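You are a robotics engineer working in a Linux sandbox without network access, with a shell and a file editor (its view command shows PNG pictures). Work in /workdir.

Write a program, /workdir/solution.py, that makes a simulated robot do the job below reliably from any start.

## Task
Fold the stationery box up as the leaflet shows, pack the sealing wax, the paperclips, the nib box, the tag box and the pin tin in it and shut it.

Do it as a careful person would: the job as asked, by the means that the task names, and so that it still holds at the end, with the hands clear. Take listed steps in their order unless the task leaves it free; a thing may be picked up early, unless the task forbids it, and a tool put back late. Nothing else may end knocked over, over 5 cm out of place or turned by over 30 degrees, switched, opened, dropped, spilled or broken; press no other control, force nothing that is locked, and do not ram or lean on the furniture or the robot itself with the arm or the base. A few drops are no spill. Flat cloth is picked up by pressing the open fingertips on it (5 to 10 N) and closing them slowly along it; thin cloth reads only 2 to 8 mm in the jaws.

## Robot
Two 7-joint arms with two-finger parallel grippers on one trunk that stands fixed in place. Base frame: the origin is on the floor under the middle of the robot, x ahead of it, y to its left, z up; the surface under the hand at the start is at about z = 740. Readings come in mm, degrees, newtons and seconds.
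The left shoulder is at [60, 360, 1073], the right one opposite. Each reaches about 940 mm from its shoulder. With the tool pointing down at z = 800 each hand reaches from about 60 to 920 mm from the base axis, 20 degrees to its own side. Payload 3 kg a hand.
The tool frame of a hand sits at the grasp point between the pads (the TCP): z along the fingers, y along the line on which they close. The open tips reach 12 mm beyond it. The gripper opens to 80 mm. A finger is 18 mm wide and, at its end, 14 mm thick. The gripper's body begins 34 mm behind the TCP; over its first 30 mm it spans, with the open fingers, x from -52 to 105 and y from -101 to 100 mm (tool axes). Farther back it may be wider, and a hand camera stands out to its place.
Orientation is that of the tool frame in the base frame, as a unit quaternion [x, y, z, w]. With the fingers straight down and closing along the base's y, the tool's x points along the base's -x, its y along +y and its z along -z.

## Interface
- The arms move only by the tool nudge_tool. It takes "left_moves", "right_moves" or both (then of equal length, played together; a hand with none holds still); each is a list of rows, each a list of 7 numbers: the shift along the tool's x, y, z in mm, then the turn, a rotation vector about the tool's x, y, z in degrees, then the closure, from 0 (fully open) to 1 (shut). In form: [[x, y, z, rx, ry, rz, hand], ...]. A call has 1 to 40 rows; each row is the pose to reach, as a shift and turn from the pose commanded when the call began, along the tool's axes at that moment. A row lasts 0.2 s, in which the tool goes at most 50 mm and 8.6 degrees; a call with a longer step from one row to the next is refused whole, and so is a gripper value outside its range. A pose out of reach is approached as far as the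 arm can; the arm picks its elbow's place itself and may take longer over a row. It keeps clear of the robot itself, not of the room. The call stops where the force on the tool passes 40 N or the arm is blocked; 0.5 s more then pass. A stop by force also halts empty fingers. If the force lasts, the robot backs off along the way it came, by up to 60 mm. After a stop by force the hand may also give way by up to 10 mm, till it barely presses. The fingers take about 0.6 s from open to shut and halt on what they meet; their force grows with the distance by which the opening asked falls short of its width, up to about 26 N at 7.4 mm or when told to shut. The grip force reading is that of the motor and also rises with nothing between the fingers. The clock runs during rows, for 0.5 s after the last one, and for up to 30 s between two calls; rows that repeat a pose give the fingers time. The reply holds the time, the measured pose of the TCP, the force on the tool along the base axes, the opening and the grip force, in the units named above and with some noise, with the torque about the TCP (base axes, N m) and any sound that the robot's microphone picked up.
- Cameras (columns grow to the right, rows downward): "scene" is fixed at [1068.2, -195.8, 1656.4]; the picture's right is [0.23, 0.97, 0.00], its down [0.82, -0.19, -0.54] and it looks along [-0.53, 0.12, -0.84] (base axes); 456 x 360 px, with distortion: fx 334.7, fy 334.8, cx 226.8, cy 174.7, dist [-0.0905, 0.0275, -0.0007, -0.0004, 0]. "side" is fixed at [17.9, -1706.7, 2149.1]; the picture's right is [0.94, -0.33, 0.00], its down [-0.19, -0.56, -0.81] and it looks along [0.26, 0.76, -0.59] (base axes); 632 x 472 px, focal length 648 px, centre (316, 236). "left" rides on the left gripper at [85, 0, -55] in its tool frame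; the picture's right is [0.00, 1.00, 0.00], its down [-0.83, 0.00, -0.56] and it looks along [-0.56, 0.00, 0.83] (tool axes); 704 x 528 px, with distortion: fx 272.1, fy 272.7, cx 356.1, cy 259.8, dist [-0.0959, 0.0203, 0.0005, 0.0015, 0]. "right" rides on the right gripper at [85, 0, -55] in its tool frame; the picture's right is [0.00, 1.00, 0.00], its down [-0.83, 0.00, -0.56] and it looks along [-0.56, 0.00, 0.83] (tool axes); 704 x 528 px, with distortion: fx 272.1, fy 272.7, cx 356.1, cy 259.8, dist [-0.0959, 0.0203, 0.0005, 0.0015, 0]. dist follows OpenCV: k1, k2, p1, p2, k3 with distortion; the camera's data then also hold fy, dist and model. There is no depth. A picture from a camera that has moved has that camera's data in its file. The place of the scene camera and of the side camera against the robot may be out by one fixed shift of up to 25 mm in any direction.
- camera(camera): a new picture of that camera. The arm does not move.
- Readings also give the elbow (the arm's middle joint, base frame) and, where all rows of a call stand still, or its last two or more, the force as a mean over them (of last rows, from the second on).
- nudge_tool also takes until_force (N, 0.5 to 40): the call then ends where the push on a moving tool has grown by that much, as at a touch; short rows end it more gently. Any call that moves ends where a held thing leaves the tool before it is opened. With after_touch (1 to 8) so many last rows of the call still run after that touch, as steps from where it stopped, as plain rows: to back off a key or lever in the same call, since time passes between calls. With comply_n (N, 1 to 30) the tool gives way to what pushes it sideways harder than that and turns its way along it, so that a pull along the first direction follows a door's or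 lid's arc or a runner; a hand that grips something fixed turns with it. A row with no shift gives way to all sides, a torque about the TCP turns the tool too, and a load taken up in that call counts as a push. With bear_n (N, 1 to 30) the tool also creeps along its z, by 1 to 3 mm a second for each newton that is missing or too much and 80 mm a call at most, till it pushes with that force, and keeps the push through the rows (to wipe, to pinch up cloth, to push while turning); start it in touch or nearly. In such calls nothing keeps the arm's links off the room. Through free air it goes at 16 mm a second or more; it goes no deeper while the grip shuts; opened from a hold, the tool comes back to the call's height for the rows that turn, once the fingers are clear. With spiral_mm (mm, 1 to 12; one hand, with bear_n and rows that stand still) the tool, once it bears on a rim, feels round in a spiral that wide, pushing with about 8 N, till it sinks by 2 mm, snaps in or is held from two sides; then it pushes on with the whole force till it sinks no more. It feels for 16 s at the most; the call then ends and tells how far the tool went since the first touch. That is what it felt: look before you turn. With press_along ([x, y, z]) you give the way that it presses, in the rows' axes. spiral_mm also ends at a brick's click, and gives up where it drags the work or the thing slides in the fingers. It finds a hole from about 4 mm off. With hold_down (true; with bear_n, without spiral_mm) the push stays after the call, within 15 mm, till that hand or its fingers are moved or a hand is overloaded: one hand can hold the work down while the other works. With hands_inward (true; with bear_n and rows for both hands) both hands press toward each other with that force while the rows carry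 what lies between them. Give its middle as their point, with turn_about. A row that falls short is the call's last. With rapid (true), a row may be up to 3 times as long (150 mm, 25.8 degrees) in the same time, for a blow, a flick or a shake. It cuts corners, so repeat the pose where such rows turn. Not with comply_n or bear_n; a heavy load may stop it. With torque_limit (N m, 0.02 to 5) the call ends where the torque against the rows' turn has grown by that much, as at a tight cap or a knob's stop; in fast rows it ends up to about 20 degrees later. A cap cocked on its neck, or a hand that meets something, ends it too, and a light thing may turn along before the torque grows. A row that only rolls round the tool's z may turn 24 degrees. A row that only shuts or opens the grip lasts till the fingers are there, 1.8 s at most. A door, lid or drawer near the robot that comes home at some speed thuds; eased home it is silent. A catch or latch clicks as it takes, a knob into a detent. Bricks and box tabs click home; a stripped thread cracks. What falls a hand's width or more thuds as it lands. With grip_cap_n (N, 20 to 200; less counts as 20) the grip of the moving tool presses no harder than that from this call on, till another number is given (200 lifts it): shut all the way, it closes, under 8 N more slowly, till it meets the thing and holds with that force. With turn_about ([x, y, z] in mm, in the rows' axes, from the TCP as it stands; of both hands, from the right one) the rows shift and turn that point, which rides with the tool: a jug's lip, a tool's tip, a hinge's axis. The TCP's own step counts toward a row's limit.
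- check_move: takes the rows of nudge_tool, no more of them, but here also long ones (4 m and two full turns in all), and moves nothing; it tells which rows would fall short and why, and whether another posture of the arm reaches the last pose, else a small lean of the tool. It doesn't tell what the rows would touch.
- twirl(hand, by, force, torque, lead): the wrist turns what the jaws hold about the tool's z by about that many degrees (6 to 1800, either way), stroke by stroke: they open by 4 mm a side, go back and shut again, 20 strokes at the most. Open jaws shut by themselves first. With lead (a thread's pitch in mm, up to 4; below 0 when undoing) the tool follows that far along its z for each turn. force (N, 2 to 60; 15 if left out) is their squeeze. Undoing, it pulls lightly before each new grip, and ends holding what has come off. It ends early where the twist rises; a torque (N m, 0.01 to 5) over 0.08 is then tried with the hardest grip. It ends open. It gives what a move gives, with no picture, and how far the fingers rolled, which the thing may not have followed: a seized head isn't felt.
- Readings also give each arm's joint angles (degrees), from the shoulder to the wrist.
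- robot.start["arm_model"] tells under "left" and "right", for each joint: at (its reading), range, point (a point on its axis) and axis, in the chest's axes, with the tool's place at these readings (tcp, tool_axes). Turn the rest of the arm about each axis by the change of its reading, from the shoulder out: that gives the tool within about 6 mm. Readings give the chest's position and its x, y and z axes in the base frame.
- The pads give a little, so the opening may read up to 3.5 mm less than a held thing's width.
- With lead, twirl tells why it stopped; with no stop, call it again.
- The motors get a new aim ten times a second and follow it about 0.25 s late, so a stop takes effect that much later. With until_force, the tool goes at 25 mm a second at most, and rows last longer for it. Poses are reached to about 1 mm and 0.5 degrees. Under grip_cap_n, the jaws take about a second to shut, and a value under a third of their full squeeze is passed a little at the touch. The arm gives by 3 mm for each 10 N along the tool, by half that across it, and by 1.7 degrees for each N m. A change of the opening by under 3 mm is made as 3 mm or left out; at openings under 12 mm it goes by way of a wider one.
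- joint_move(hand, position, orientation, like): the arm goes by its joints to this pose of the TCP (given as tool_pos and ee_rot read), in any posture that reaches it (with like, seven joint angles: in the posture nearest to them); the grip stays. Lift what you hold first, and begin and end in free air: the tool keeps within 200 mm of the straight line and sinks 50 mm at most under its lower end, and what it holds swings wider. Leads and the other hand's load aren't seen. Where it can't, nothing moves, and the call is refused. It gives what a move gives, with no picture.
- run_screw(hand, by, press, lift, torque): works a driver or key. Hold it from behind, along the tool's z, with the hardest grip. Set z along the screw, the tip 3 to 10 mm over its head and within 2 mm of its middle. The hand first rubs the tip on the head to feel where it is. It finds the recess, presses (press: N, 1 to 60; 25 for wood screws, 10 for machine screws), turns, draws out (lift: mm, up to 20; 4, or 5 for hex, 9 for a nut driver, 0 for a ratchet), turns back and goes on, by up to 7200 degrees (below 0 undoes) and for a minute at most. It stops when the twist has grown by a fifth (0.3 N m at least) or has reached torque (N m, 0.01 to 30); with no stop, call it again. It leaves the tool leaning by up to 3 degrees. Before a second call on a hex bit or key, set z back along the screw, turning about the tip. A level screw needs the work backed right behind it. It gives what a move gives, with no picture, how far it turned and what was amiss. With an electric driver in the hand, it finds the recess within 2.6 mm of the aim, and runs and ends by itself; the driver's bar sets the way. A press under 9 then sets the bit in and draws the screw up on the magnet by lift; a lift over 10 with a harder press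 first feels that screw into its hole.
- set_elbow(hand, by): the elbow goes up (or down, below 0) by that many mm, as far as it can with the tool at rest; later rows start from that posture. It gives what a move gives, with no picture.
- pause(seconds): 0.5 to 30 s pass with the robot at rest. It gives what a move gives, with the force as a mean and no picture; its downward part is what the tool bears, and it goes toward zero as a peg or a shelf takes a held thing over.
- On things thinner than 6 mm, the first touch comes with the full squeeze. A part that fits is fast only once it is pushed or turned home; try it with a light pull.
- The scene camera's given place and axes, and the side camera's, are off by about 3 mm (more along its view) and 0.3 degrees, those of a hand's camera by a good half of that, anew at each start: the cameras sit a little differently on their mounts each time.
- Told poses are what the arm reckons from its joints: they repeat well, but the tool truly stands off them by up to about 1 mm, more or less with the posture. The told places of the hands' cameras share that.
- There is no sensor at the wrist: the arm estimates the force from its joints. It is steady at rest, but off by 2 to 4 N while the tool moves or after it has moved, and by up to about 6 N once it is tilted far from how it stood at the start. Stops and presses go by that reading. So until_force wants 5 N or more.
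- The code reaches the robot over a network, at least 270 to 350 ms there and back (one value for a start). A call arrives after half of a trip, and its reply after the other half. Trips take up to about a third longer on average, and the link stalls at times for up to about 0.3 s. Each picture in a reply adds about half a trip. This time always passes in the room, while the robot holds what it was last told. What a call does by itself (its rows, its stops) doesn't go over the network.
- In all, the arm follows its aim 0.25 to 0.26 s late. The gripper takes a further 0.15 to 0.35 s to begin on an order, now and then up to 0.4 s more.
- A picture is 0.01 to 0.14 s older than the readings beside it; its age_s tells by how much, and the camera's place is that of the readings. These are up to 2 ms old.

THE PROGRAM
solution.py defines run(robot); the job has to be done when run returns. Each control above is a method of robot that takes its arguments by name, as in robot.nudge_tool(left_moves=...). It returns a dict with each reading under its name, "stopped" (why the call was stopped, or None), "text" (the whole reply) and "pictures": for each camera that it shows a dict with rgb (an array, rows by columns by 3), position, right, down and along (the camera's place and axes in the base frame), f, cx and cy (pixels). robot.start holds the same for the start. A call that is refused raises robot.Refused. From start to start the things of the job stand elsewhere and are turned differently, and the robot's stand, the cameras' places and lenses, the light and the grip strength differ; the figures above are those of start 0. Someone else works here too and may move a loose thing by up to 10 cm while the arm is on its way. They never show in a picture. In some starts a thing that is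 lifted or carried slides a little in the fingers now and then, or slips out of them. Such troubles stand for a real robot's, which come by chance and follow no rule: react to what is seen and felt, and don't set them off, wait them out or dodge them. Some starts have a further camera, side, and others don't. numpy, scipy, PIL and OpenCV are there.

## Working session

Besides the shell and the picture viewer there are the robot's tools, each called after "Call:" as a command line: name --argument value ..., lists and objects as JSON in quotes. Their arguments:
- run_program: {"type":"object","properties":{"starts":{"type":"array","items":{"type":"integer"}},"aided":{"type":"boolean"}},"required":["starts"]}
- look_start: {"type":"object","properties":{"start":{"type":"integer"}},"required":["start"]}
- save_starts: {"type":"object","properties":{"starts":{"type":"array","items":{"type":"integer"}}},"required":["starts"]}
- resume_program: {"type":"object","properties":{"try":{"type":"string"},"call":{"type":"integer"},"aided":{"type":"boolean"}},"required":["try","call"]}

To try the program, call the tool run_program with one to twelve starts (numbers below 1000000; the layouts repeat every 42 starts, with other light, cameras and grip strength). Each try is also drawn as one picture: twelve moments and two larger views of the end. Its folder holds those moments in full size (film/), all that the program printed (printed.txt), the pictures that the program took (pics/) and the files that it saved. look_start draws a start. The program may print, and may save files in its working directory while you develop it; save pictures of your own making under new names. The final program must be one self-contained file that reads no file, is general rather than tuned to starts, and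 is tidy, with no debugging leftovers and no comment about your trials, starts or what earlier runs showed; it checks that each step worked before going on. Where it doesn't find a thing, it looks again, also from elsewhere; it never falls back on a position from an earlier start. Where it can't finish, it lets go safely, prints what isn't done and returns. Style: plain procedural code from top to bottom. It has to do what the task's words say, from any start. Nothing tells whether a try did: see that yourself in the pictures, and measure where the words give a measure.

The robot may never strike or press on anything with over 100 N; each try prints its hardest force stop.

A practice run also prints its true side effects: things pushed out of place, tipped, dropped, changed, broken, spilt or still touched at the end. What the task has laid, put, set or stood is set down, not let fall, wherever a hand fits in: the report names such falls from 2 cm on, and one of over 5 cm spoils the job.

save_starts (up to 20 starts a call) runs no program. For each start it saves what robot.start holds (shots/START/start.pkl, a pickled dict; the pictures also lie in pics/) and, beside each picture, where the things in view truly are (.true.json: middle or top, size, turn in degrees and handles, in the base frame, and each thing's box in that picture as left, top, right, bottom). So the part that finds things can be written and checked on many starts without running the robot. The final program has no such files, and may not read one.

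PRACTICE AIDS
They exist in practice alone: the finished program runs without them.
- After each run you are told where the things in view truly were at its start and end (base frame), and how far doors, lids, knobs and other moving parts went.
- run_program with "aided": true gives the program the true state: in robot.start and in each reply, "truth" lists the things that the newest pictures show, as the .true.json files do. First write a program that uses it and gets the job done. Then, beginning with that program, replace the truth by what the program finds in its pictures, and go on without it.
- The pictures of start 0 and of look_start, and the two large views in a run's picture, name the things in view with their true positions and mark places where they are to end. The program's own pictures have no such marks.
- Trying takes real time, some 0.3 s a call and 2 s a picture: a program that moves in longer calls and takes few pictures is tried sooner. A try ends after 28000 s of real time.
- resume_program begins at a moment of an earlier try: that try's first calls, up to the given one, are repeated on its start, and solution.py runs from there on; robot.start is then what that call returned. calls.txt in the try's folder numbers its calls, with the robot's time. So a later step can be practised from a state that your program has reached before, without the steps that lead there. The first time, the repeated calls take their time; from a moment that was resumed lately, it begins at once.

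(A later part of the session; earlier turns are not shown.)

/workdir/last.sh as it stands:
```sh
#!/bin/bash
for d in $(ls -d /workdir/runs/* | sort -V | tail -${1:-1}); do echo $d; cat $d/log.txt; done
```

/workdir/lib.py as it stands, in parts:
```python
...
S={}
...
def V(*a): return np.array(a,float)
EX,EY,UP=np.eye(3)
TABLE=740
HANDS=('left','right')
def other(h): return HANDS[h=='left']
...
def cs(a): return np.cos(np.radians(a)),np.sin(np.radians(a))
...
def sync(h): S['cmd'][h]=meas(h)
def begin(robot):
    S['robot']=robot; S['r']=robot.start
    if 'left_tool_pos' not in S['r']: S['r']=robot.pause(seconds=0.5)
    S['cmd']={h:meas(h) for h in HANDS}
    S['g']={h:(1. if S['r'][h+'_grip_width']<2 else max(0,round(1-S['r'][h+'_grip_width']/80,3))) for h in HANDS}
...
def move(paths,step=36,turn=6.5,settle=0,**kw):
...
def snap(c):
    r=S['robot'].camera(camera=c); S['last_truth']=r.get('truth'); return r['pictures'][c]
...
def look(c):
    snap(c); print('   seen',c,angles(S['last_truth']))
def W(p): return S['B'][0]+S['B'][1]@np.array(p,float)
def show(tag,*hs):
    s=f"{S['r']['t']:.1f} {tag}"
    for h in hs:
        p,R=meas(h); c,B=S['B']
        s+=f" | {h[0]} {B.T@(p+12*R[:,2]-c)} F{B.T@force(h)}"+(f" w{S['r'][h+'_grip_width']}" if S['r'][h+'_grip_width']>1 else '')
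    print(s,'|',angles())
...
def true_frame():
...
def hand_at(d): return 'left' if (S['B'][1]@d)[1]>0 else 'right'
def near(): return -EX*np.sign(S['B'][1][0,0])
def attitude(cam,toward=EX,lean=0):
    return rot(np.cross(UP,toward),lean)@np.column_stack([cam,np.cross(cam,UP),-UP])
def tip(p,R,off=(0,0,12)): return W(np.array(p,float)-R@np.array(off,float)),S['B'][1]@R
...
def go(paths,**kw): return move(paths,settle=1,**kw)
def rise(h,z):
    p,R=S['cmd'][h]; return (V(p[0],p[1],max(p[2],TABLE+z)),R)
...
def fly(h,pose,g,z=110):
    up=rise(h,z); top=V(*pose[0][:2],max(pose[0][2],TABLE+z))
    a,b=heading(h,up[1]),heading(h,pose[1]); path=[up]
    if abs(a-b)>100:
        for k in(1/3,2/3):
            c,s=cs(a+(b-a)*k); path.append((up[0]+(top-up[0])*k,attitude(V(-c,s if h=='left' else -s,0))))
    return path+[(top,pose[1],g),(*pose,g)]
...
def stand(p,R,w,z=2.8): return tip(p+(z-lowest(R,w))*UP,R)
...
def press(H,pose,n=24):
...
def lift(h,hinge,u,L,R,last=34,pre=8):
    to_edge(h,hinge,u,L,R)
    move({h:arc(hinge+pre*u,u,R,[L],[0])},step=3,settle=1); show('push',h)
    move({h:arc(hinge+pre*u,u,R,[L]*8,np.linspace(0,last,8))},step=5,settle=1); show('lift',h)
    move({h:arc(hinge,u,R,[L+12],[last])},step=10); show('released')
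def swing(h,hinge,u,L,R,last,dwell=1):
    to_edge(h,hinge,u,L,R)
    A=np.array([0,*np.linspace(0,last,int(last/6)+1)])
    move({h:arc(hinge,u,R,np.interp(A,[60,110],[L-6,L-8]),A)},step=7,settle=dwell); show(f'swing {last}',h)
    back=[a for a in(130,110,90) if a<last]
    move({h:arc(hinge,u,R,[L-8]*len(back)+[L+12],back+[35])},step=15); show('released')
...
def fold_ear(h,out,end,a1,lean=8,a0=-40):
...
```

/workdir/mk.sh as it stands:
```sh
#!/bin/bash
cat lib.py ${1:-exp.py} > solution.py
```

View /workdir/runs/067_start0/film.png

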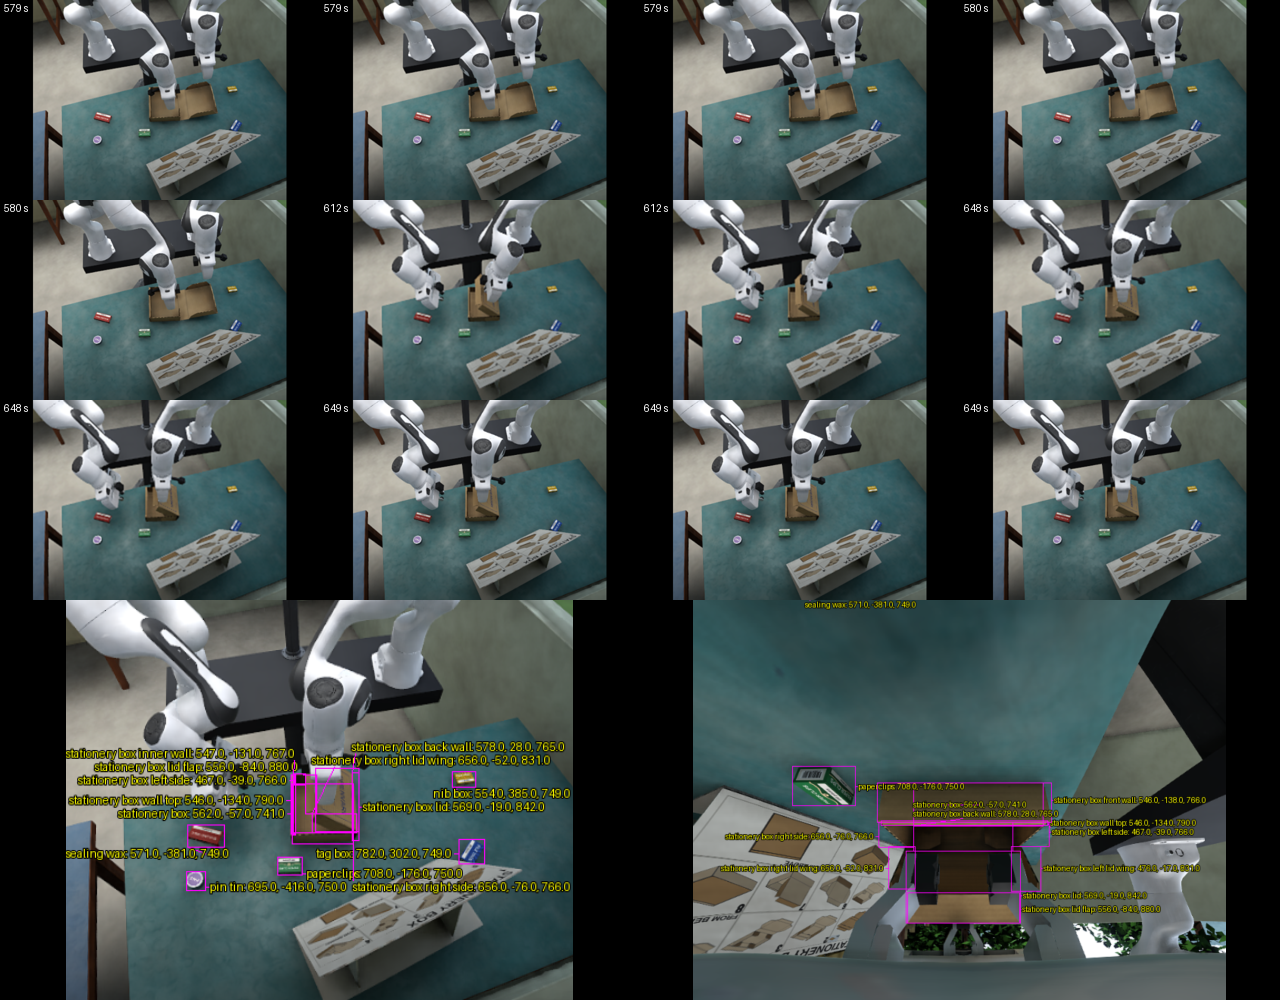

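```bash
cd /workdir
cat runs/067_start0/calls.txt | tail -30; ls pics | head -100
```

```text
223 578.6 s nudge_tool
224 579.0 s camera
225 579.6 s camera
226 581.1 s pause
227 583.8 s nudge_tool
228 585.6 s nudge_tool
229 587.6 s nudge_tool
230 589.9 s nudge_tool
231 591.6 s nudge_tool
232 593.2 s nudge_tool
233 595.4 s nudge_tool
234 597.7 s nudge_tool
235 600.0 s nudge_tool
236 602.5 s nudge_tool
237 605.0 s nudge_tool
238 606.9 s nudge_tool
239 609.1 s nudge_tool
240 612.5 s nudge_tool
241 615.1 s nudge_tool
242 617.2 s nudge_tool
243 619.1 s nudge_tool
244 620.8 s nudge_tool
245 622.5 s nudge_tool
246 624.2 s nudge_tool
247 625.7 s nudge_tool
248 634.6 s pause
249 636.7 s nudge_tool
250 639.2 s nudge_tool
251 648.2 s pause
252 648.6 s camera
a.png
b.png
lay0.png
lay1.png
m0.png
m1.png
m2.png
m3.png
```

```bash
cd /workdir && cat geo.py | head -60; ls runs | head -5; ls runs/067_start0/film; cat > exp.py <<'E'
def e2(a): return V(0,cs(a)[0],cs(a)[1])
def on_lid(bw,lid,r,d=-1.4): return V(0,81.5,1.4)+48*e2(bw)+r*e2(bw+lid)+d*e2(bw+lid+90)
def main(robot):
    begin(robot); snap('scene'); S['r']=robot.pause(seconds=.5); true_frame()
    h=hand_at(EY); H=other(h); off=V(-9,0,12); R=attitude(EY)
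    for l in(93,94,95,96,97,98):
        move({h:[tip(on_lid(90,l,135),R,off)]},step=2,settle=2); show(f'{l}',h)
    move({h:[tip(on_lid(90,80,135),R,off)]},step=5); show('up',h)
    move({h:[tip(V(0,-40,240),R,off)]},step=10); show('up',h)
    S['r']=robot.pause(seconds=8); look('scene')
    go({H:[rise(H,260)]})
    go({h:[(V(500,300,1000),S['cmd'][h][1])]})
    go({H:fly(H,(V(680,-10,1000),attitude(-EX,-EX,0)),1,260)}); snap(H)
E
./mk.sh
```

```text
import json,glob,numpy as np,cv2,collections
A=collections.defaultdict(lambda:collections.defaultdict(list))
for s in range(46):
    T={}
    for f in glob.glob(f'shots/{s}/pics/*.true.json'):
        for t in json.load(open(f))['things']: T[t['name']]=t
    b=T['stationery box']; c=np.array(b['centre'])
    ax=[t for n,t in T.items() if n in('stationery box lid','stationery box back wall')]
    far=[t for n,t in T.items() if n in('stationery box lid',)]
    yaw=np.radians(b['yaw'])
    if far:
        d=np.array(far[0]['centre'])-c; yaw=np.arctan2(d[1],d[0])-np.pi/2
    R=np.array([[np.cos(yaw),-np.sin(yaw),0],[np.sin(yaw),np.cos(yaw),0],[0,0,1]])
    for n,t in T.items():
        if 'pivot' in t:
            for k in('centre','pivot'): A[n][k].append(R.T@(np.array(t[k])-c))
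            A[n]['axis'].append(R.T@np.array(t['axis']))
            if 'handles' in t: A[n]['h'].append(R.T@(np.array(t['handles'][0])-c))
for n in A: print(n[15:].ljust(16),len(A[n]['axis']),{k:np.round(np.mean(v,0),1).tolist() for k,v in A[n].items()})
def proj(cam,P):
    d=P-np.array(cam['position']); x=d@np.array(cam['right']);y=d@np.array(cam['down']);z=d@np.array(cam['along'])
    x=x/z;y=y/z
    k1,k2,p1,p2,k3=cam.get('dist',[0]*5); r2=x*x+y*y; f=1+k1*r2+k2*r2**2
    return (x*f+2*p1*x*y+p2*(r2+2*x*x))*cam['f']+cam['cx'],(y*f+p1*(r2+2*y*y)+2*p2*x*y)*cam.get('fy',cam['f'])+cam['cy']
yaw=np.radians(-8.4);c=np.array([555.7,-34.7,742.8]);S=2.6
v,u=np.meshgrid(np.arange(-200*S,350*S)/S,np.arange(-170*S,170*S)/S)
P=c+u[...,None]*np.array([np.cos(yaw),np.sin(yaw),0])+v[...,None]*np.array([-np.sin(yaw),np.cos(yaw),0])
cam=json.load(open('runs/005_start0/pics/017_left.json'));im=cv2.imread('runs/005_start0/pics/017_left.png')
mx,my=proj(cam,P);o=cv2.remap(im,mx.astype('f4'),my.astype('f4'),cv2.INTER_CUBIC)
for k in range(-200,350,50): cv2.line(o,(int((k+200)*S),0),(int((k+200)*S),15),(0,0,255));cv2.putText(o,str(k),(int((k+200)*S),28),0,.5,(0,0,255))
for k in range(-150,170,50): cv2.line(o,(0,int((k+170)*S)),(15,int((k+170)*S)),(0,0,255));cv2.putText(o,str(k),(16,int((k+170)*S)),0,.5,(0,0,255))
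cv2.imwrite('pics/a.png',o)
004_start0
005_start0
006_start0
007_start0
008_start0
00_579s.png
01_579s.png
02_579s.png
03_580s.png
04_580s.png
05_612s.png
06_612s.png
07_648s.png
08_648s.png
09_649s.png
10_649s.png
11_649s.png
```

Call:
resume_program --try "067_start0" --call 248 --aided true

```text
start 0: the program ran to its end; ended at 676 s after 16 calls; force stops 0; side effects: none; picture: runs/068_start0/film.png
truly, at the start (base frame, mm): stationery box middle [556.0, -35.0, 741.0], turned -8.0 degrees; sealing wax middle [571.0, -381.0, 749.0], turned -118.0 degrees; stationery box inside top [556.0, -33.0, 743.0], turned -8.0 degrees; paperclips middle [728.0, -227.0, 750.0], turned -100.0 degrees; nib box middle [554.0, 385.0, 749.0], turned 87.0 degrees; tag box middle [782.0, 302.0, 749.0], turned -51.0 degrees; pin tin middle [695.0, -416.0, 750.0], turned -120.0 degrees; stationery box lid middle [586.0, 169.0, 741.0], turned to 0.0 degrees (shut 90.0, open 0.0); stationery box back wall middle [571.0, 70.0, 741.0], turned to -0.0 degrees (shut 90.0, open 0.0); stationery box left lid wing middle [477.0, 188.0, 741.0], turned to 0.0 degrees (shut 90.0, open 0.0); stationery box left back ear middle [452.0, 87.0, 741.0], turned to 0.0 degrees (shut 90.0, open 0.0); stationery box inner wall middle [532.0, -193.0, 741.0], turned to 0.0 degrees (shut 90.0, open 0.0); stationery box lid flap middle [599.0, 264.0, 741.0], turned to 0.0 degrees (shut 90.0, open 0.0); stationery box wall top middle [536.0, -166.0, 741.0], turned to -0.0 degrees (shut 90.0, open 0.0); stationery box right lid wing middle [695.0, 156.0, 741.0], turned to 0.0 degrees (shut 90.0, open 0.0); stationery box right back ear middle [690.0, 52.0, 741.0], turned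 to 0.0 degrees (shut 90.0, open 0.0)
truly, at the end (base frame, mm): stationery box middle [557.0, -71.0, 741.0], turned -12.0 degrees; sealing wax middle [571.0, -381.0, 749.0], turned -118.0 degrees; stationery box inside top [557.0, -70.0, 743.0], turned -12.0 degrees; paperclips middle [708.0, -176.0, 750.0], turned -101.0 degrees; nib box middle [554.0, 385.0, 749.0], turned 87.0 degrees; tag box middle [782.0, 302.0, 749.0], turned -51.0 degrees; pin tin middle [695.0, -416.0, 750.0], turned -120.0 degrees; stationery box lid flap middle [567.0, -24.0, 916.0], turned to 98.8 degrees (shut 90.0, open 0.0); stationery box right lid wing middle [662.0, -23.0, 850.0], turned to 91.1 degrees (shut 90.0, open 0.0); stationery box lid middle [576.0, 15.0, 852.0], turned to 56.0 degrees (shut 90.0, open 0.0); stationery box right back ear middle [642.0, -9.0, 766.0], turned to 88.1 degrees (shut 90.0, open 0.0); stationery box right side middle [652.0, -92.0, 766.0], turned to 89.5 degrees (shut 90.0, open 0.0); stationery box left lid wing middle [482.0, 17.0, 850.0], turned to 89.2 degrees (shut 90.0, open 0.0); stationery box back wall middle [578.0, 23.0, 760.0], turned to 51.5 degrees (shut 90.0, open 0.0); stationery box wall top middle [540.0, -148.0, 790.0], turned to 80.1 degrees (shut 90.0, open 0.0); stationery box right front ear middle [606.0, -162.0, 766.0], turned to 89.6 degrees (shut 90.0, open 0.0)
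truly, parts that move: stationery box lid turns from 90 (shut) to 0 (open) degrees: 0 at the start, 0 to 92.2 on the way, 56 at the end; stationery box back wall turns from 90 (shut) to 0 (open) degrees: -0 at the start, -0 to 90.5 on the way, 51.5 at the end; stationery box left lid wing turns from 90 (shut) to 0 (open) degrees: 0 at the start, 0 to 89.2 on the way, 89.2 at the end; stationery box left back ear turns from 90 (shut) to 0 (open) degrees: 0 at the start, 0 to 91.2 on the way, 91.2 at the end; stationery box inner wall turns from 90 (shut) to 0 (open) degrees: 0 at the start, 0 to 98.9 on the way, 98.9 at the end; stationery box lid flap turns from 90 (shut) to 0 (open) degrees: 0 at the start, 0 to 100.4 on the way, 98.8 at the end; stationery box wall top turns from 90 (shut) to 0 (open) degrees: -0 at the start, -0 to 80.1 on the way, 80.1 at the end; stationery box right lid wing turns from 90 (shut) to 0 (open) degrees: 0 at the start, 0 to 91.4 on the way, 91.1 at the end
```

```bash
cd /workdir && ./last.sh; ls runs/068_start0/pics
```

```text
/workdir/runs/068_start0
639.5 93 | l [0.2 -44.1 45.8] F[0.1 4.1 8.6] | @559,-66,-12 fw=90 iw=99 l=92 lfe=90 lfp=99 llw=89 rlw=91 rs=90 wt=80
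641.3 94 | l [0.2 -44.1 45.7] F[-1.7 4.0 12.4] | @559,-66,-12 fw=90 iw=99 l=92 lfe=90 lfp=99 llw=89 rlw=91 rs=90 wt=80
643.1 95 | l [0.2 -44.1 45.6] F[-3.3 5.1 16.4] | @559,-66,-12 fw=90 iw=99 l=92 lfe=90 lfp=99 llw=89 rlw=91 rs=90 wt=80
644.8 96 | l [0.2 -44.2 45.5] F[-5.0 6.1 20.3] | @559,-66,-12 fw=90 iw=99 l=92 lfe=90 lfp=100 llw=89 rlw=91 rs=90 wt=80
646.5 97 | l [0.3 -44.2 45.4] F[-6.6 7.1 24.3] | @559,-66,-12 fw=90 iw=99 l=92 lfe=90 lfp=100 llw=89 rlw=91 rs=90 wt=80
648.2 98 | l [0.4 -44.3 45.3] F[-5.8 6.0 28.8] | @559,-66,-12 fw=90 iw=99 l=92 lfe=90 lfp=100 llw=89 rlw=91 rs=90 wt=80
651.0 up | l [-0.3 -42.3 73.9] F[0.2 0.5 0.9] | @558,-69,-12 fw=90 iw=99 l=82 lfe=90 lfp=99 llw=89 rlw=91 rs=90 wt=80
655.3 up | l [0.3 -31.8 239.4] F[-0.1 0.1 -0.1] | @557,-71,-12 fw=90 iw=99 l=56 lfe=90 lfp=99 llw=89 rlw=91 rs=90 wt=80
   seen scene @557,-71,-12 fw=90 iw=99 l=56 lfe=90 lfp=99 llw=89 rlw=91 rs=90 wt=80
305_scene.json
305_scene.png
316_scene.json
316_scene.png
320_right.json
320_right.png
```

```bash
cd /workdir && python3 -c "
import cv2
a=cv2.imread('runs/068_start0/pics/320_right.png'); cv2.imwrite('pics/leaf5.png',cv2.resize(a,None,fx=2,fy=2,interpolation=cv2.INTER_CUBIC))"; tail -20 runs/068_start0/calls.txt
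```

```text
245 622.5 s nudge_tool
246 624.2 s nudge_tool
247 625.7 s nudge_tool
248 634.6 s pause
249 635.0 s camera
250 636.5 s pause
251 639.5 s nudge_tool
252 641.3 s nudge_tool
253 643.1 s nudge_tool
254 644.8 s nudge_tool
255 646.5 s nudge_tool
256 648.2 s nudge_tool
257 651.0 s nudge_tool
258 655.3 s nudge_tool
259 664.2 s pause
260 664.7 s camera
261 667.2 s nudge_tool
262 670.9 s nudge_tool
263 675.5 s nudge_tool
264 675.8 s camera
```

View /workdir/pics/leaf5.png

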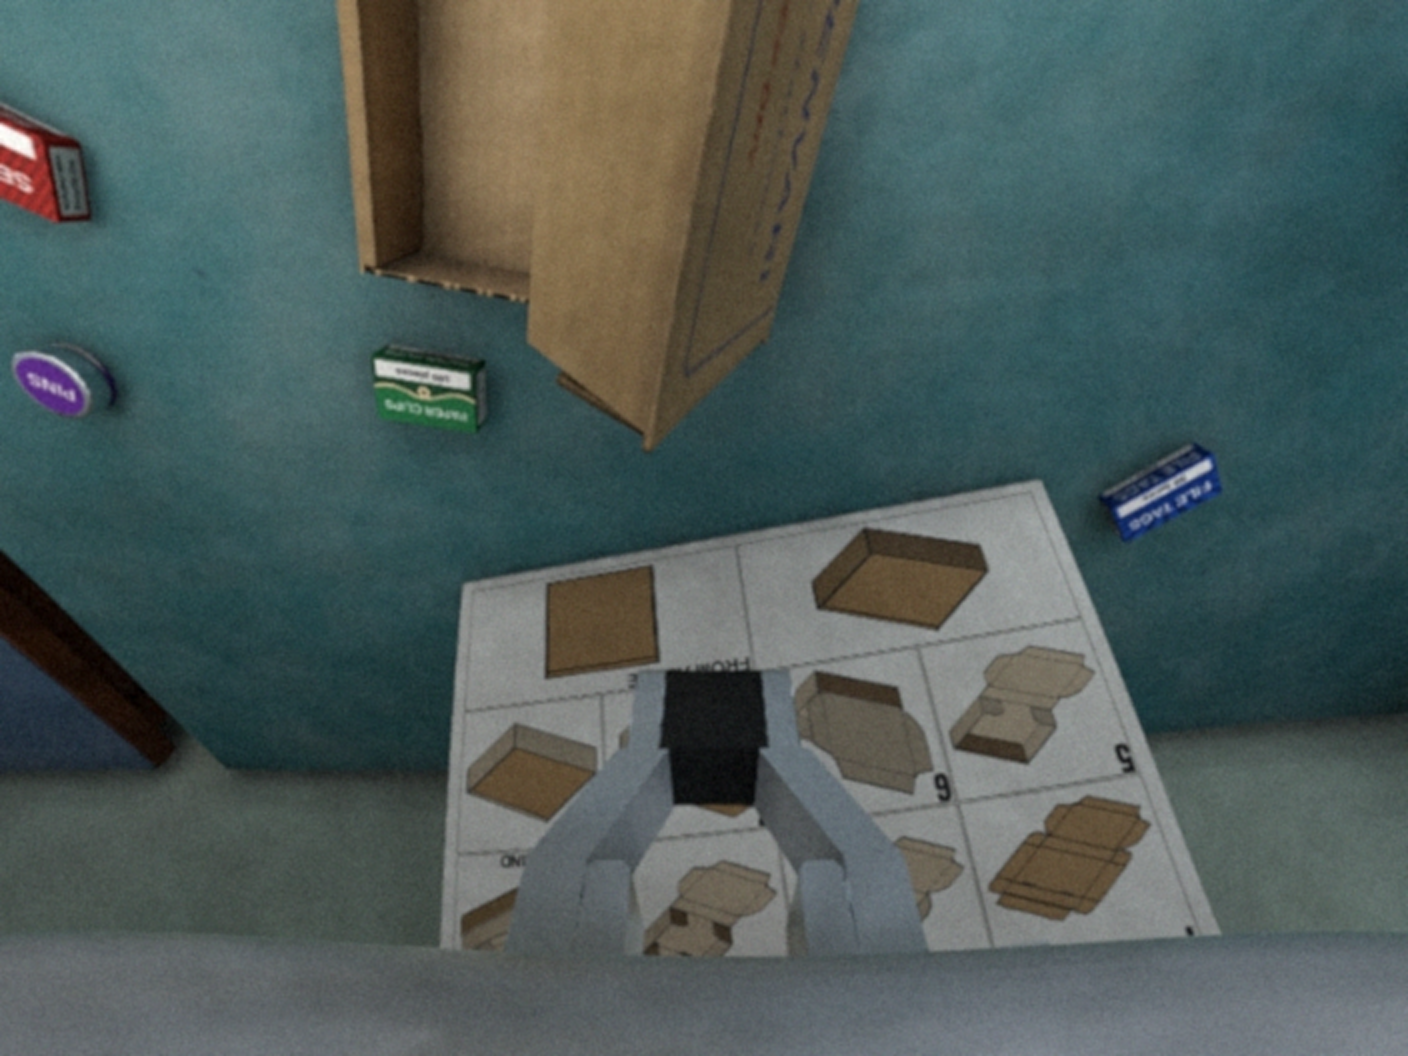

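```bash
cd /workdir
grep -n " 463\.\| 437\.\| 452\." runs/061_start0/calls.txt
cat > exp.py <<'E'
def e2(a): return V(0,cs(a)[0],cs(a)[1])
def on_lid(bw,lid,r,d=-1.4): return V(0,81.5,1.4)+48*e2(bw)+r*e2(bw+lid)+d*e2(bw+lid+90)
def main(robot):
    begin(robot); true_frame()
    h=hand_at(EY); H=other(h); u=-EY
    move({x:[rise(x,130)] for x in HANDS},settle=4); sync(h); sync(H)
    up=lambda p:(V(*p[0][:2],TABLE+110),p[1])
    R=attitude(EY,near(),12); hinge=282.7*EY; ph=stand(150*EY,attitude(-EY,-EY,12),80)
    go({h:fly(h,(W(V(0,330,130)),R),1,130),H:fly(H,(W(V(0,60,130)),ph[1]),0,130)})
    go({H:[up(ph)]}); press(H,ph,20); snap(H); true_frame()
    lift(h,hinge,u,40.3,R); swing(h,hinge,u,40.3,R,148,dwell=25)
    go({x:[rise(x,130)] for x in HANDS})
    ph=stand(-78*EY,attitude(-EY,-EY,15),80,51)
    go({H:fly(H,(ph[0]+30*UP,ph[1]),0,80),h:fly(h,tip(V(0,200,130),attitude(near())),1,130)}); press(H,ph,16)
    for out in(near(),-near()):
        snap(h); true_frame(); fold_ear(h,out,EY,150,lean=1,a0=35)
    go({x:[rise(x,130)] for x in HANDS})
    ph=tip(97*near()+V(0,-46,32),attitude(-EY,-EY,30))
    go({H:fly(H,(ph[0]+35*UP,ph[1]),.7,80)})
    move({H:[ph]},step=10); move({H:[(*ph,1)]},settle=3); show('pinch',H)
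    X=92*near()
    def grip(bw,l,lean): return tip(X+on_lid(bw,l,110,24),attitude(EY,EY,lean),(0,0,2))
    p=grip(0,0,12)
    go({h:fly(h,(p[0]+40*UP,p[1]),.6,130)})
    move({h:[grip(0,0,12)]},step=15); move({h:[(*grip(0,0,12),1)]},settle=3); show('pinch',h,H)
    move({h:[grip(*a) for a in((5,8,5),(15,15,-3),(28,18,-10),(40,18,-15))]},step=8); show('up',h,H)
    S['r']=robot.pause(seconds=4)
    move({h:[grip(24,10,-8)]},step=8)
    move({h:[(*grip(24,10,-8),.6)]},settle=3); show('open',h,H)
    move({h:[tip(X+on_lid(24,10,120,70),attitude(EY,EY,-8),(0,0,2)),rise(h,200)]})
    R=attitude(EY,EY,22); off=V(-9,0,12)
    go({h:[(*tip(V(0,300,200),R,off),1)]}); snap('scene')
    move({h:[tip(V(0,295,25),R,off)]}); true_frame()
    for bw,l,r in((14,1,160),(20,2,144),(30,8,140),(45,12,135),(60,15,130),(75,20,130),(88,28,110),(90,42,85)):
        move({h:[tip(on_lid(bw,l,r),R,off)]},step=8); show(f'{bw} {l}',h)
    move({H:[(*ph,.7)]},settle=3); go({H:[(ph[0]-35*ph[1][:,2],ph[1]),(W(V(0,-160,80)),ph[1],1)]}); show('left',h)
    move({h:[tip(on_lid(89,63,85),R,off)]},step=4); show('63',h); true_frame()
    R2=attitude(-EY,-EY,25)
    go({H:[tip(V(0,-100,62),R2,off)]}); go({H:[tip(V(0,-70,62),R2,off)]},step=5); show('horn',h,H)
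    move({H:[tip(V(0,-70,51),R2,off)]},step=1.5,settle=1); show('horn',h,H)
    for l in(66,69,72,74,76,78,80):
        move({h:[tip(on_lid(89,l,85),R,off)]},step=2,settle=1); show(f'{l}',h,H)
    go({H:[tip(V(0,-71,58),R2,off),tip(V(0,-80,60),R2,off)]},step=2); go({H:[tip(V(0,-160,80),R2,off)]}); show('horn off',h)
    for l in(84,88,91,94,97):
        move({h:[tip(on_lid(90,l,85),R,off)]},step=2,settle=1); show(f'{l}',h)
    S['r']=robot.pause(seconds=5); show('dwell',h)
    move({h:[tip(on_lid(90,80,85),R,off)]},step=3); show('up',h)
    move({h:[tip(on_lid(88,60,85),R,off)]},step=10); show('up',h)
    S['r']=robot.pause(seconds=8); look('scene')
E
./mk.sh
```

```text
172:172 437.9 s nudge_tool
177:177 452.5 s nudge_tool
178:178 452.9 s camera
183:183 463.4 s nudge_tool
```

Call:
resume_program --try "061_start0" --call 172 --aided true

```text
start 0: the program ran to its end; ended at 652 s after 80 calls; force stops 0; side effects: none; picture: runs/069_start0/film.png
truly, at the start (base frame, mm): stationery box middle [556.0, -35.0, 741.0], turned -8.0 degrees; sealing wax middle [571.0, -381.0, 749.0], turned -118.0 degrees; stationery box inside top [556.0, -33.0, 743.0], turned -8.0 degrees; paperclips middle [728.0, -227.0, 750.0], turned -100.0 degrees; nib box middle [554.0, 385.0, 749.0], turned 87.0 degrees; tag box middle [782.0, 302.0, 749.0], turned -51.0 degrees; pin tin middle [695.0, -416.0, 750.0], turned -120.0 degrees; stationery box lid middle [586.0, 169.0, 741.0], turned to 0.0 degrees (shut 90.0, open 0.0); stationery box back wall middle [571.0, 70.0, 741.0], turned to -0.0 degrees (shut 90.0, open 0.0); stationery box left lid wing middle [477.0, 188.0, 741.0], turned to 0.0 degrees (shut 90.0, open 0.0); stationery box left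 back ear middle [452.0, 87.0, 741.0], turned to 0.0 degrees (shut 90.0, open 0.0); stationery box inner wall middle [532.0, -193.0, 741.0], turned to 0.0 degrees (shut 90.0, open 0.0); stationery box lid flap middle [599.0, 264.0, 741.0], turned to 0.0 degrees (shut 90.0, open 0.0); stationery box wall top middle [536.0, -166.0, 741.0], turned to -0.0 degrees (shut 90.0, open 0.0); stationery box right lid wing middle [695.0, 156.0, 741.0], turned to 0.0 degrees (shut 90.0, open 0.0); stationery box right back ear middle [690.0, 52.0, 741.0], turned to 0.0 degrees (shut 90.0, open 0.0)
truly, at the end (base frame, mm): stationery box middle [563.0, -45.0, 741.0], turned -11.0 degrees; sealing wax middle [571.0, -381.0, 749.0], turned -118.0 degrees; stationery box inside top [563.0, -43.0, 743.0], turned -11.0 degrees; paperclips middle [708.0, -176.0, 750.0], turned -101.0 degrees; nib box middle [554.0, 385.0, 749.0], turned 87.0 degrees; tag box middle [782.0, 302.0, 749.0], turned -51.0 degrees; pin tin middle [695.0, -416.0, 750.0], turned -120.0 degrees; stationery box lid middle [564.0, -37.0, 797.0], turned to 87.5 degrees (shut 90.0, open 0.0); stationery box back wall middle [578.0, 37.0, 766.0], turned to 86.9 degrees (shut 90.0, open 0.0); stationery box wall top middle [548.0, -122.0, 790.0], turned to 80.4 degrees (shut 90.0, open 0.0); stationery box front wall middle [548.0, -125.0, 766.0], turned to 89.5 degrees (shut 90.0, open 0.0); stationery box lid flap middle [550.0, -113.0, 785.0], turned to 90.4 degrees (shut 90.0, open 0.0); stationery box left lid wing middle [473.0, -25.0, 779.0], turned to 90.1 degrees (shut 90.0, open 0.0); stationery box right lid wing middle [653.0, -59.0, 779.0], turned to 91.3 degrees (shut 90.0, open 0.0); stationery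 box inner wall middle [549.0, -118.0, 767.0], turned to 98.6 degrees (shut 90.0, open 0.0); stationery box left back ear middle [509.0, 45.0, 765.0], turned to 89.4 degrees (shut 90.0, open 0.0)
truly, parts that move: stationery box lid turns from 90 (shut) to 0 (open) degrees: 0 at the start, 0 to 92.5 on the way, 87.5 at the end; stationery box back wall turns from 90 (shut) to 0 (open) degrees: -0 at the start, -0.1 to 90.5 on the way, 86.9 at the end; stationery box left lid wing turns from 90 (shut) to 0 (open) degrees: 0 at the start, 0 to 155.4 on the way, 90.1 at the end; stationery box left back ear turns from 90 (shut) to 0 (open) degrees: 0 at the start, 0 to 153.2 on the way, 89.4 at the end; stationery box inner wall turns from 90 (shut) to 0 (open) degrees: 0 at the start, 0 to 99 on the way, 98.6 at the end; stationery box lid flap turns from 90 (shut) to 0 (open) degrees: 0 at the start, 0 to 149.6 on the way, 90.4 at the end; stationery box wall top turns from 90 (shut) to 0 (open) degrees: -0 at the start, -0 to 80.4 on the way, 80.4 at the end; stationery box right lid wing turns from 90 (shut) to 0 (open) degrees: 0 at the start, 0 to 155.7 on the way, 91.3 at the end
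```

```bash
cd /workdir && ./last.sh
```

```text
/workdir/runs/069_start0
454.5 hold 10 | r [0.9 150.6 4.9] F[-1.0 -3.3 16.7] w80.0 | @565,-39,-11 lbe=66 llw=91 ls=89 rbe=67 rlw=91 rs=89
461.3 push | l [13.9 330.6 3.4] F[-0.4 13.7 2.3] | @565,-39,-11 lbe=66 llw=91 ls=89 rbe=67 rlw=91 rs=89
464.0 lift | l [13.8 321.9 26.7] F[0.9 10.9 2.9] | @565,-40,-11 lbe=66 lfp=36 llw=91 ls=89 rbe=67 rlw=91 rs=89
465.3 released | @565,-40,-11 lbe=66 lfp=14 llw=91 ls=89 rbe=67 rlw=91 rs=89
480.9 swing 148 | l [13.8 264.5 21.0] F[1.4 4.2 3.6] | @565,-39,-11 lbe=66 lfp=150 llw=91 ls=89 rbe=67 rlw=91 rs=89
483.4 released | @565,-39,-11 lbe=66 lfp=88 llw=91 ls=89 rbe=67 rlw=91 rs=89
496.4 hold 8 | r [0.6 -77.3 51.9] F[-4.1 -1.1 15.6] w79.7 | @565,-40,-11 fw=90 iw=99 lfp=88 llw=91 ls=89 rlw=91 rs=89 wt=80
511.2 ear -1.0 1.0 | l [-71.0 66.4 15.1] F[1.3 1.6 3.5] | @565,-40,-11 fw=90 iw=99 lbe=153 llw=130 ls=89 rfe=90 rs=89 wt=80
514.9 released | @565,-40,-11 fw=90 iw=99 lbe=90 llw=91 ls=89 rfe=90 rs=89 wt=80
529.6 ear 1.0 1.0 | l [70.9 65.4 15.2] F[-1.5 2.1 4.0] | @565,-40,-11 fw=90 iw=99 lbe=90 ls=89 rbe=152 rlw=130 rs=89 wt=80
533.4 released | @565,-40,-11 fw=90 iw=99 ls=89 rbe=89 rlw=91 rs=89 wt=80
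542.2 pinch | r [-96.6 -46.3 32.2] F[1.7 0.6 -1.5] w2.9 | @565,-40,-11 fw=90 iw=99 lbe=90 ls=90 rbe=89 rlw=91 wt=80
552.1 pinch | l [-91.8 238.0 15.7] F[-0.3 1.0 1.7] w2.9 | r [-96.6 -46.4 32.1] F[1.8 -0.1 -1.0] w2.9 | @565,-40,-11 fw=90 iw=99 lbe=90 lfp=88 llw=90 ls=90 wt=80
557.3 up | l [-91.7 160.9 129.1] F[0.0 4.8 0.6] w2.9 | r [-96.8 -47.3 32.1] F[1.7 -3.0 -0.2] w2.9 | @565,-41,-11 bw=47 fw=90 iw=99 l=6 lbe=90 lfp=88 llw=90 ls=90 wt=80
566.8 open | l [-92.0 205.3 92.5] F[0.2 -0.9 1.3] w32.0 | r [-97.1 -46.1 31.9] F[1.7 -0.1 -2.0] w2.9 | @564,-39,-10 bw=17 fw=90 iw=99 l=2 lbe=90 lfp=88 llw=90 ls=90 wt=80
576.4 14 1 | l [0.5 291.4 49.7] F[-0.6 2.5 0.1] | @564,-39,-10 fw=90 iw=99 l=2 lbe=90 lfp=88 llw=90 ls=90 rlw=91 wt=80
578.1 20 2 | l [0.1 269.6 67.5] F[0.7 4.3 1.2] | @564,-40,-11 fw=90 iw=99 l=3 lbe=90 lfp=88 llw=90 ls=90 rlw=91 wt=80
580.2 30 8 | l [0.4 242.7 107.7] F[0.4 1.3 -0.7] | @564,-40,-11 fw=90 iw=99 l=7 lbe=90 lfp=88 llw=90 ls=90 rlw=91 wt=80
582.8 45 12 | l [-0.3 198.9 144.8] F[0.2 3.4 0.3] | @564,-40,-11 fw=90 iw=99 l=12 lbe=90 lfp=88 llw=90 ls=90 rlw=91 wt=80
585.2 60 15 | l [-0.0 149.2 164.7] F[0.3 3.4 -0.6] | @564,-40,-11 fw=90 iw=99 l=19 lbe=90 lfp=88 llw=90 ls=90 rlw=91 wt=80
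587.8 75 20 | l [-0.4 92.4 173.9] F[0.9 2.9 1.1] | @564,-40,-11 fw=90 iw=99 l=18 lbe=90 lfp=88 llw=90 ls=90 rlw=91 wt=80
590.2 88 28 | l [-0.2 45.3 145.6] F[0.8 3.8 1.4] | @564,-40,-11 fw=90 iw=99 l=24 lbe=90 lfp=88 llw=90 ls=90 rlw=91 wt=80
592.2 90 42 | l [-0.4 34.2 110.6] F[0.6 1.8 2.7] | @564,-40,-11 bw=90 fw=90 iw=99 l=41 lfp=88 llw=90 ls=90 rlw=91 wt=80
597.2 left | l [-0.4 34.5 110.2] F[0.5 1.8 1.8] | @563,-43,-11 bw=90 fw=90 iw=99 l=39 lbe=90 lfp=88 llw=90 rlw=91 wt=80
599.7 63 | l [-0.5 16.6 87.3] F[0.0 2.0 3.9] | @563,-44,-11 bw=90 fw=90 iw=99 l=59 lbe=90 lfp=88 llw=90 rlw=91 wt=80
604.1 horn | l [-0.6 21.5 87.5] F[0.9 1.1 3.0] | r [-0.0 -78.4 58.5] F[2.8 -0.8 -1.5] | @563,-46,-11 bw=90 fw=90 iw=99 l=59 lbe=90 lfp=88 llw=90 rlw=91 wt=80
606.8 horn | l [-0.7 21.6 87.6] F[1.9 1.2 2.8] | r [-0.1 -78.2 52.9] F[-2.0 -1.2 13.6] | @563,-46,-11 bw=90 fw=90 iw=99 l=59 lbe=90 lfp=88 llw=90 rlw=91 wt=80
608.9 66 | l [-0.6 14.9 83.9] F[1.2 2.2 2.5] | r [-0.0 -78.2 52.9] F[-1.6 -1.1 13.6] | @563,-46,-11 bw=90 fw=90 iw=99 l=63 lbe=90 lfp=88 llw=90 rlw=91 wt=80
610.5 69 | l [-0.3 13.3 80.9] F[0.2 3.0 5.0] | r [-0.0 -78.3 52.9] F[-1.9 -1.5 13.3] | @563,-46,-11 bw=90 fw=90 iw=99 l=66 lbe=90 lfp=88 llw=90 rlw=91 wt=80
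612.2 72 | l [-0.1 12.0 77.9] F[-0.5 3.4 8.5] | r [-0.0 -78.3 52.9] F[-1.5 -1.4 13.1] | @563,-46,-11 bw=90 fw=90 iw=99 l=68 lbe=90 lfp=94 llw=90 rlw=91 wt=80
613.8 74 | l [-0.1 9.8 72.4] F[1.8 1.4 1.9] | r [1.9 -80.3 51.7] F[3.0 -5.8 8.7] | @563,-46,-11 bw=90 fw=91 iw=99 l=73 lbe=90 lfp=101 llw=90 rlw=91 wt=80
615.2 76 | l [-0.4 9.6 69.8] F[0.3 -0.2 2.6] | r [1.2 -79.8 51.1] F[2.5 -4.6 9.1] | @563,-44,-11 bw=90 fw=90 iw=99 l=76 lfp=98 llw=90 rbe=90 rlw=91 wt=80
616.7 78 | l [-0.2 8.7 66.7] F[0.2 0.6 3.9] | r [1.2 -79.8 51.1] F[2.7 -4.2 8.9] | @563,-44,-11 bw=90 fw=90 iw=99 l=79 lfp=98 llw=90 rbe=90 rlw=91 wt=80
618.3 80 | l [-0.3 7.9 64.4] F[1.3 2.3 2.7] | r [1.3 -79.9 51.1] F[2.7 -4.5 8.8] | @563,-44,-11 bw=90 fw=90 iw=99 l=81 lfp=97 llw=90 rbe=90 rlw=91 wt=80
623.3 horn off | l [-0.3 7.5 64.2] F[-0.9 -0.2 2.2] | @562,-44,-11 bw=89 fw=90 iw=99 l=83 lbe=90 lfp=94 llw=90 rlw=91 wt=80
625.2 84 | l [0.4 5.9 57.2] F[0.3 2.0 3.2] | @563,-45,-11 bw=90 fw=90 iw=99 l=88 lfp=92 llw=90 ls=90 rlw=91 wt=80
626.9 88 | l [0.1 5.5 51.2] F[-0.4 -0.1 4.5] | @563,-45,-11 bw=90 fw=90 iw=99 l=92 lfp=88 llw=90 ls=90 rlw=91 wt=80
628.7 91 | l [0.1 5.5 51.0] F[-4.0 1.3 13.5] | @563,-45,-11 bw=90 fw=90 iw=99 l=92 lfp=88 llw=90 ls=90 rlw=91 wt=80
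630.5 94 | l [0.2 5.1 50.8] F[-7.0 1.9 21.9] | @563,-45,-11 bw=90 fw=90 iw=99 l=92 lfp=88 llw=90 ls=90 rlw=91 wt=80
632.2 97 | l [0.3 5.0 50.7] F[-10.6 1.7 32.5] | @563,-45,-11 bw=90 fw=90 iw=99 l=92 lfp=88 llw=90 ls=90 rlw=91 wt=80
638.1 dwell | l [1.0 5.0 50.8] F[-9.3 1.3 32.0] | @564,-45,-11 bw=90 fw=90 iw=99 l=92 lfp=88 llw=90 ls=90 rlw=91 wt=80
640.8 up | l [-0.5 7.2 62.5] F[0.6 0.2 -0.4] | @563,-45,-11 bw=87 fw=90 iw=99 l=88 lbe=89 lfp=90 llw=90 rlw=91 wt=80
642.6 up | l [-0.3 20.4 92.6] F[1.2 0.3 -1.4] | @563,-45,-11 bw=87 fw=90 iw=99 l=88 lbe=89 lfp=90 llw=90 rlw=91 wt=80
   seen scene @563,-45,-11 bw=87 fw=90 iw=99 l=88 lbe=89 lfp=90 llw=90 rlw=91 wt=80
```

```bash
cd /workdir
python3 - <<'E'
s=open('exp.py').read()
s=s.replace("R,148,dwell","R,133,dwell")
i=s.index("    move({h:[tip(on_lid(89,63,85)")
s=s[:i].replace("(88,28,110),(90,42,85)","(88,28,110),(90,44,70)")+'''    move({h:[tip(on_lid(90,l,70),R,off) for l in(55,65,72)]},step=4); show('72',h); true_frame()
    R2=attitude(-EY,-EY,25)
    def on_flap(l,f,d): return on_lid(90,l,153.2,0)+d*e2(90+l+f)+1.4*e2(l+f)
    go({H:[tip(on_flap(71,60,28)-10*EY,R2,off)]})
    for f in(90,100,108):
        go({H:[tip(on_flap(71,f,26),R2,off)]},step=3); show(f'tuck {f}',h,H)
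    for l,d in((74,26),(77,24),(80,18)):
        go({h:[tip(on_lid(90,l+1,70),R,off)],H:[tip(on_flap(l,106,d),R2,off)]},step=2); show(f'{l}',h,H)
    go({H:[tip(V(0,-90,62),R2,off)]},step=4); go({H:[tip(V(0,-160,80),R2,off)]}); show('horn off',h)
    for l in(86,91,97):
        move({h:[tip(on_lid(90,l,70),R,off)]},step=2,settle=1); show(f'{l}',h)
    S['r']=robot.pause(seconds=5); show('dwell',h)
    move({h:[tip(on_lid(90,80,70),R,off)]},step=3); show('up',h)
    move({h:[tip(on_lid(88,50,70),R,off)]},step=10); show('up',h)
    S['r']=robot.pause(seconds=30); look('scene')
'''
open('exp.py','w').write(s)
E
./mk.sh
```

```text
(no output)
```

Call:
resume_program --try "061_start0" --call 172 --aided true

```text
start 0: the program ran to its end; ended at 518 s after 29 calls; force stops 1, the hardest at 40 N; side effects: vr box roll is still touched; vr box right dust is still touched; picture: runs/070_start0/film.png
truly, at the start (base frame, mm): stationery box middle [556.0, -35.0, 741.0], turned -8.0 degrees; sealing wax middle [571.0, -381.0, 749.0], turned -118.0 degrees; stationery box inside top [556.0, -33.0, 743.0], turned -8.0 degrees; paperclips middle [728.0, -227.0, 750.0], turned -100.0 degrees; nib box middle [554.0, 385.0, 749.0], turned 87.0 degrees; tag box middle [782.0, 302.0, 749.0], turned -51.0 degrees; pin tin middle [695.0, -416.0, 750.0], turned -120.0 degrees; stationery box lid middle [586.0, 169.0, 741.0], turned to 0.0 degrees (shut 90.0, open 0.0); stationery box back wall middle [571.0, 70.0, 741.0], turned to -0.0 degrees (shut 90.0, open 0.0); stationery box left lid wing middle [477.0, 188.0, 741.0], turned to 0.0 degrees (shut 90.0, open 0.0); stationery box left back ear middle [452.0, 87.0, 741.0], turned to 0.0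 degrees (shut 90.0, open 0.0); stationery box inner wall middle [532.0, -193.0, 741.0], turned to 0.0 degrees (shut 90.0, open 0.0); stationery box lid flap middle [599.0, 264.0, 741.0], turned to 0.0 degrees (shut 90.0, open 0.0); stationery box wall top middle [536.0, -166.0, 741.0], turned to -0.0 degrees (shut 90.0, open 0.0); stationery box right lid wing middle [695.0, 156.0, 741.0], turned to 0.0 degrees (shut 90.0, open 0.0); stationery box right back ear middle [690.0, 52.0, 741.0], turned to 0.0 degrees (shut 90.0, open 0.0)
truly, at the end (base frame, mm): stationery box middle [565.0, -40.0, 742.0], turned -11.0 degrees; sealing wax middle [571.0, -381.0, 749.0], turned -118.0 degrees; stationery box inside top [566.0, -38.0, 743.0], turned -11.0 degrees; paperclips middle [708.0, -176.0, 750.0], turned -101.0 degrees; nib box middle [554.0, 385.0, 749.0], turned 87.0 degrees; tag box middle [782.0, 302.0, 749.0], turned -51.0 degrees; pin tin middle [695.0, -416.0, 750.0], turned -120.0 degrees; stationery box wall top middle [551.0, -117.0, 790.0], turned to 80.1 degrees (shut 90.0, open 0.0); stationery box inner wall middle [552.0, -113.0, 767.0], turned to 98.9 degrees (shut 90.0, open 0.0); stationery box front wall middle [550.0, -120.0, 766.0], turned to 89.5 degrees (shut 90.0, open 0.0); stationery box right back ear middle [652.0, 34.0, 766.0], turned to 67.2 degrees (shut 90.0, open 0.0); stationery box right lid wing middle [694.0, 149.0, 760.0], turned to 89.6 degrees (shut 90.0, open 0.0); stationery box back wall middle [585.0, 64.0, 742.0], turned to -0.0 degrees (shut 90.0, open 0.0); stationery box lid middle [603.0, 163.0, 741.0], turned to 0.0 degrees (shut 90.0, open 0.0); stationery box left side middle [470.0, -22.0, 766.0], turned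 to 89.1 degrees (shut 90.0, open 0.0); stationery box right side middle [661.0, -58.0, 766.0], turned to 88.8 degrees (shut 90.0, open 0.0)
truly, parts that move: stationery box lid turns from 90 (shut) to 0 (open) degrees: 0 at the start, 0 to 0 on the way, 0 at the end; stationery box back wall turns from 90 (shut) to 0 (open) degrees: -0 at the start, -0 to -0 on the way, -0 at the end; stationery box left lid wing turns from 90 (shut) to 0 (open) degrees: 0 at the start, 0 to 129.5 on the way, 91.2 at the end; stationery box left back ear turns from 90 (shut) to 0 (open) degrees: 0 at the start, 0 to 152.5 on the way, 89.6 at the end; stationery box inner wall turns from 90 (shut) to 0 (open) degrees: 0 at the start, 0 to 98.9 on the way, 98.9 at the end; stationery box lid flap turns from 90 (shut) to 0 (open) degrees: 0 at the start, 0 to 133.1 on the way, 77.5 at the end; stationery box wall top turns from 90 (shut) to 0 (open) degrees: -0 at the start, -0 to 80.1 on the way, 80.1 at the end; stationery box right lid wing turns from 90 (shut) to 0 (open) degrees: 0 at the start, 0 to 91.4 on the way, 89.6 at the end
```

```bash
cd /workdir && ./last.sh | tail -22; cp exp.py exp_070.py
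```

```text
/workdir/runs/070_start0
454.5 hold 10 | r [0.4 150.7 4.9] F[-3.1 -3.9 17.2] w80.0 | @565,-39,-11 iw=99 lbe=66 llw=91 ls=89 rbe=67 rlw=91 rs=89
461.3 push | l [13.9 330.5 3.3] F[-0.6 13.0 1.2] | @565,-40,-11 lbe=66 llw=91 ls=89 rbe=67 rlw=91 rs=89
464.0 lift | l [13.5 321.6 26.6] F[0.7 10.4 1.9] | @565,-40,-11 lbe=66 lfp=36 llw=91 ls=89 rbe=67 rlw=91 rs=89
465.3 released | @565,-40,-11 lbe=66 lfp=13 llw=91 ls=89 rbe=67 rlw=91 rs=89
480.4 swing 133 | l [14.3 270.0 27.7] F[0.9 3.5 4.4] | @565,-40,-11 lbe=66 lfp=133 llw=91 ls=89 rbe=67 rlw=91 rs=89
482.9 released | @565,-40,-11 lbe=66 lfp=78 llw=91 ls=89 rbe=67 rlw=91 rs=89
496.1 hold 8 | r [0.2 -77.3 52.4] F[-3.7 -0.9 15.3] w80.0 | @565,-40,-11 fw=90 iw=99 lfp=78 llw=91 ls=89 rlw=91 rs=89 wt=80
510.7 ear -1.0 1.0 | l [-70.9 66.2 15.2] F[2.4 2.6 5.1] | @565,-40,-11 fw=90 iw=99 lbe=152 llw=130 ls=89 rfe=90 rs=89 wt=80
514.4 released | @565,-40,-11 fw=90 iw=99 lbe=90 llw=91 ls=89 rfe=90 rs=89 wt=80
   ! 518.1 ['stopped in row 12 (left hand): the force on the tool passed its limit at 40 N (the readings are from after the stop)']
     left elbow [349.0, 318.1, 1220.0] q [2.1, 49.5, 22.1, 94.0, 5.7, 42.5, 2.1]
     right elbow [272.0, -317.0, 1318.0] q [3.5, 27.4, 21.0, 132.4, 12.4, 13.9, -69.5]
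518.1 ABORT | l [81.1 129.6 29.4] F[1.7 1.0 1.6] | r [0.3 -76.7 52.8] F[0.1 -0.2 1.4] w80.0 | @565,-40,-11 fw=90 iw=99 ls=89 rbe=67 rlw=89 rs=89 wt=80
```

```bash
cd /workdir && sed -i 's/lean=1,a0=35/lean=1,a0=54/' exp.py && cp exp.py exp_070.py && ./mk.sh
```

```text
(no output)
```

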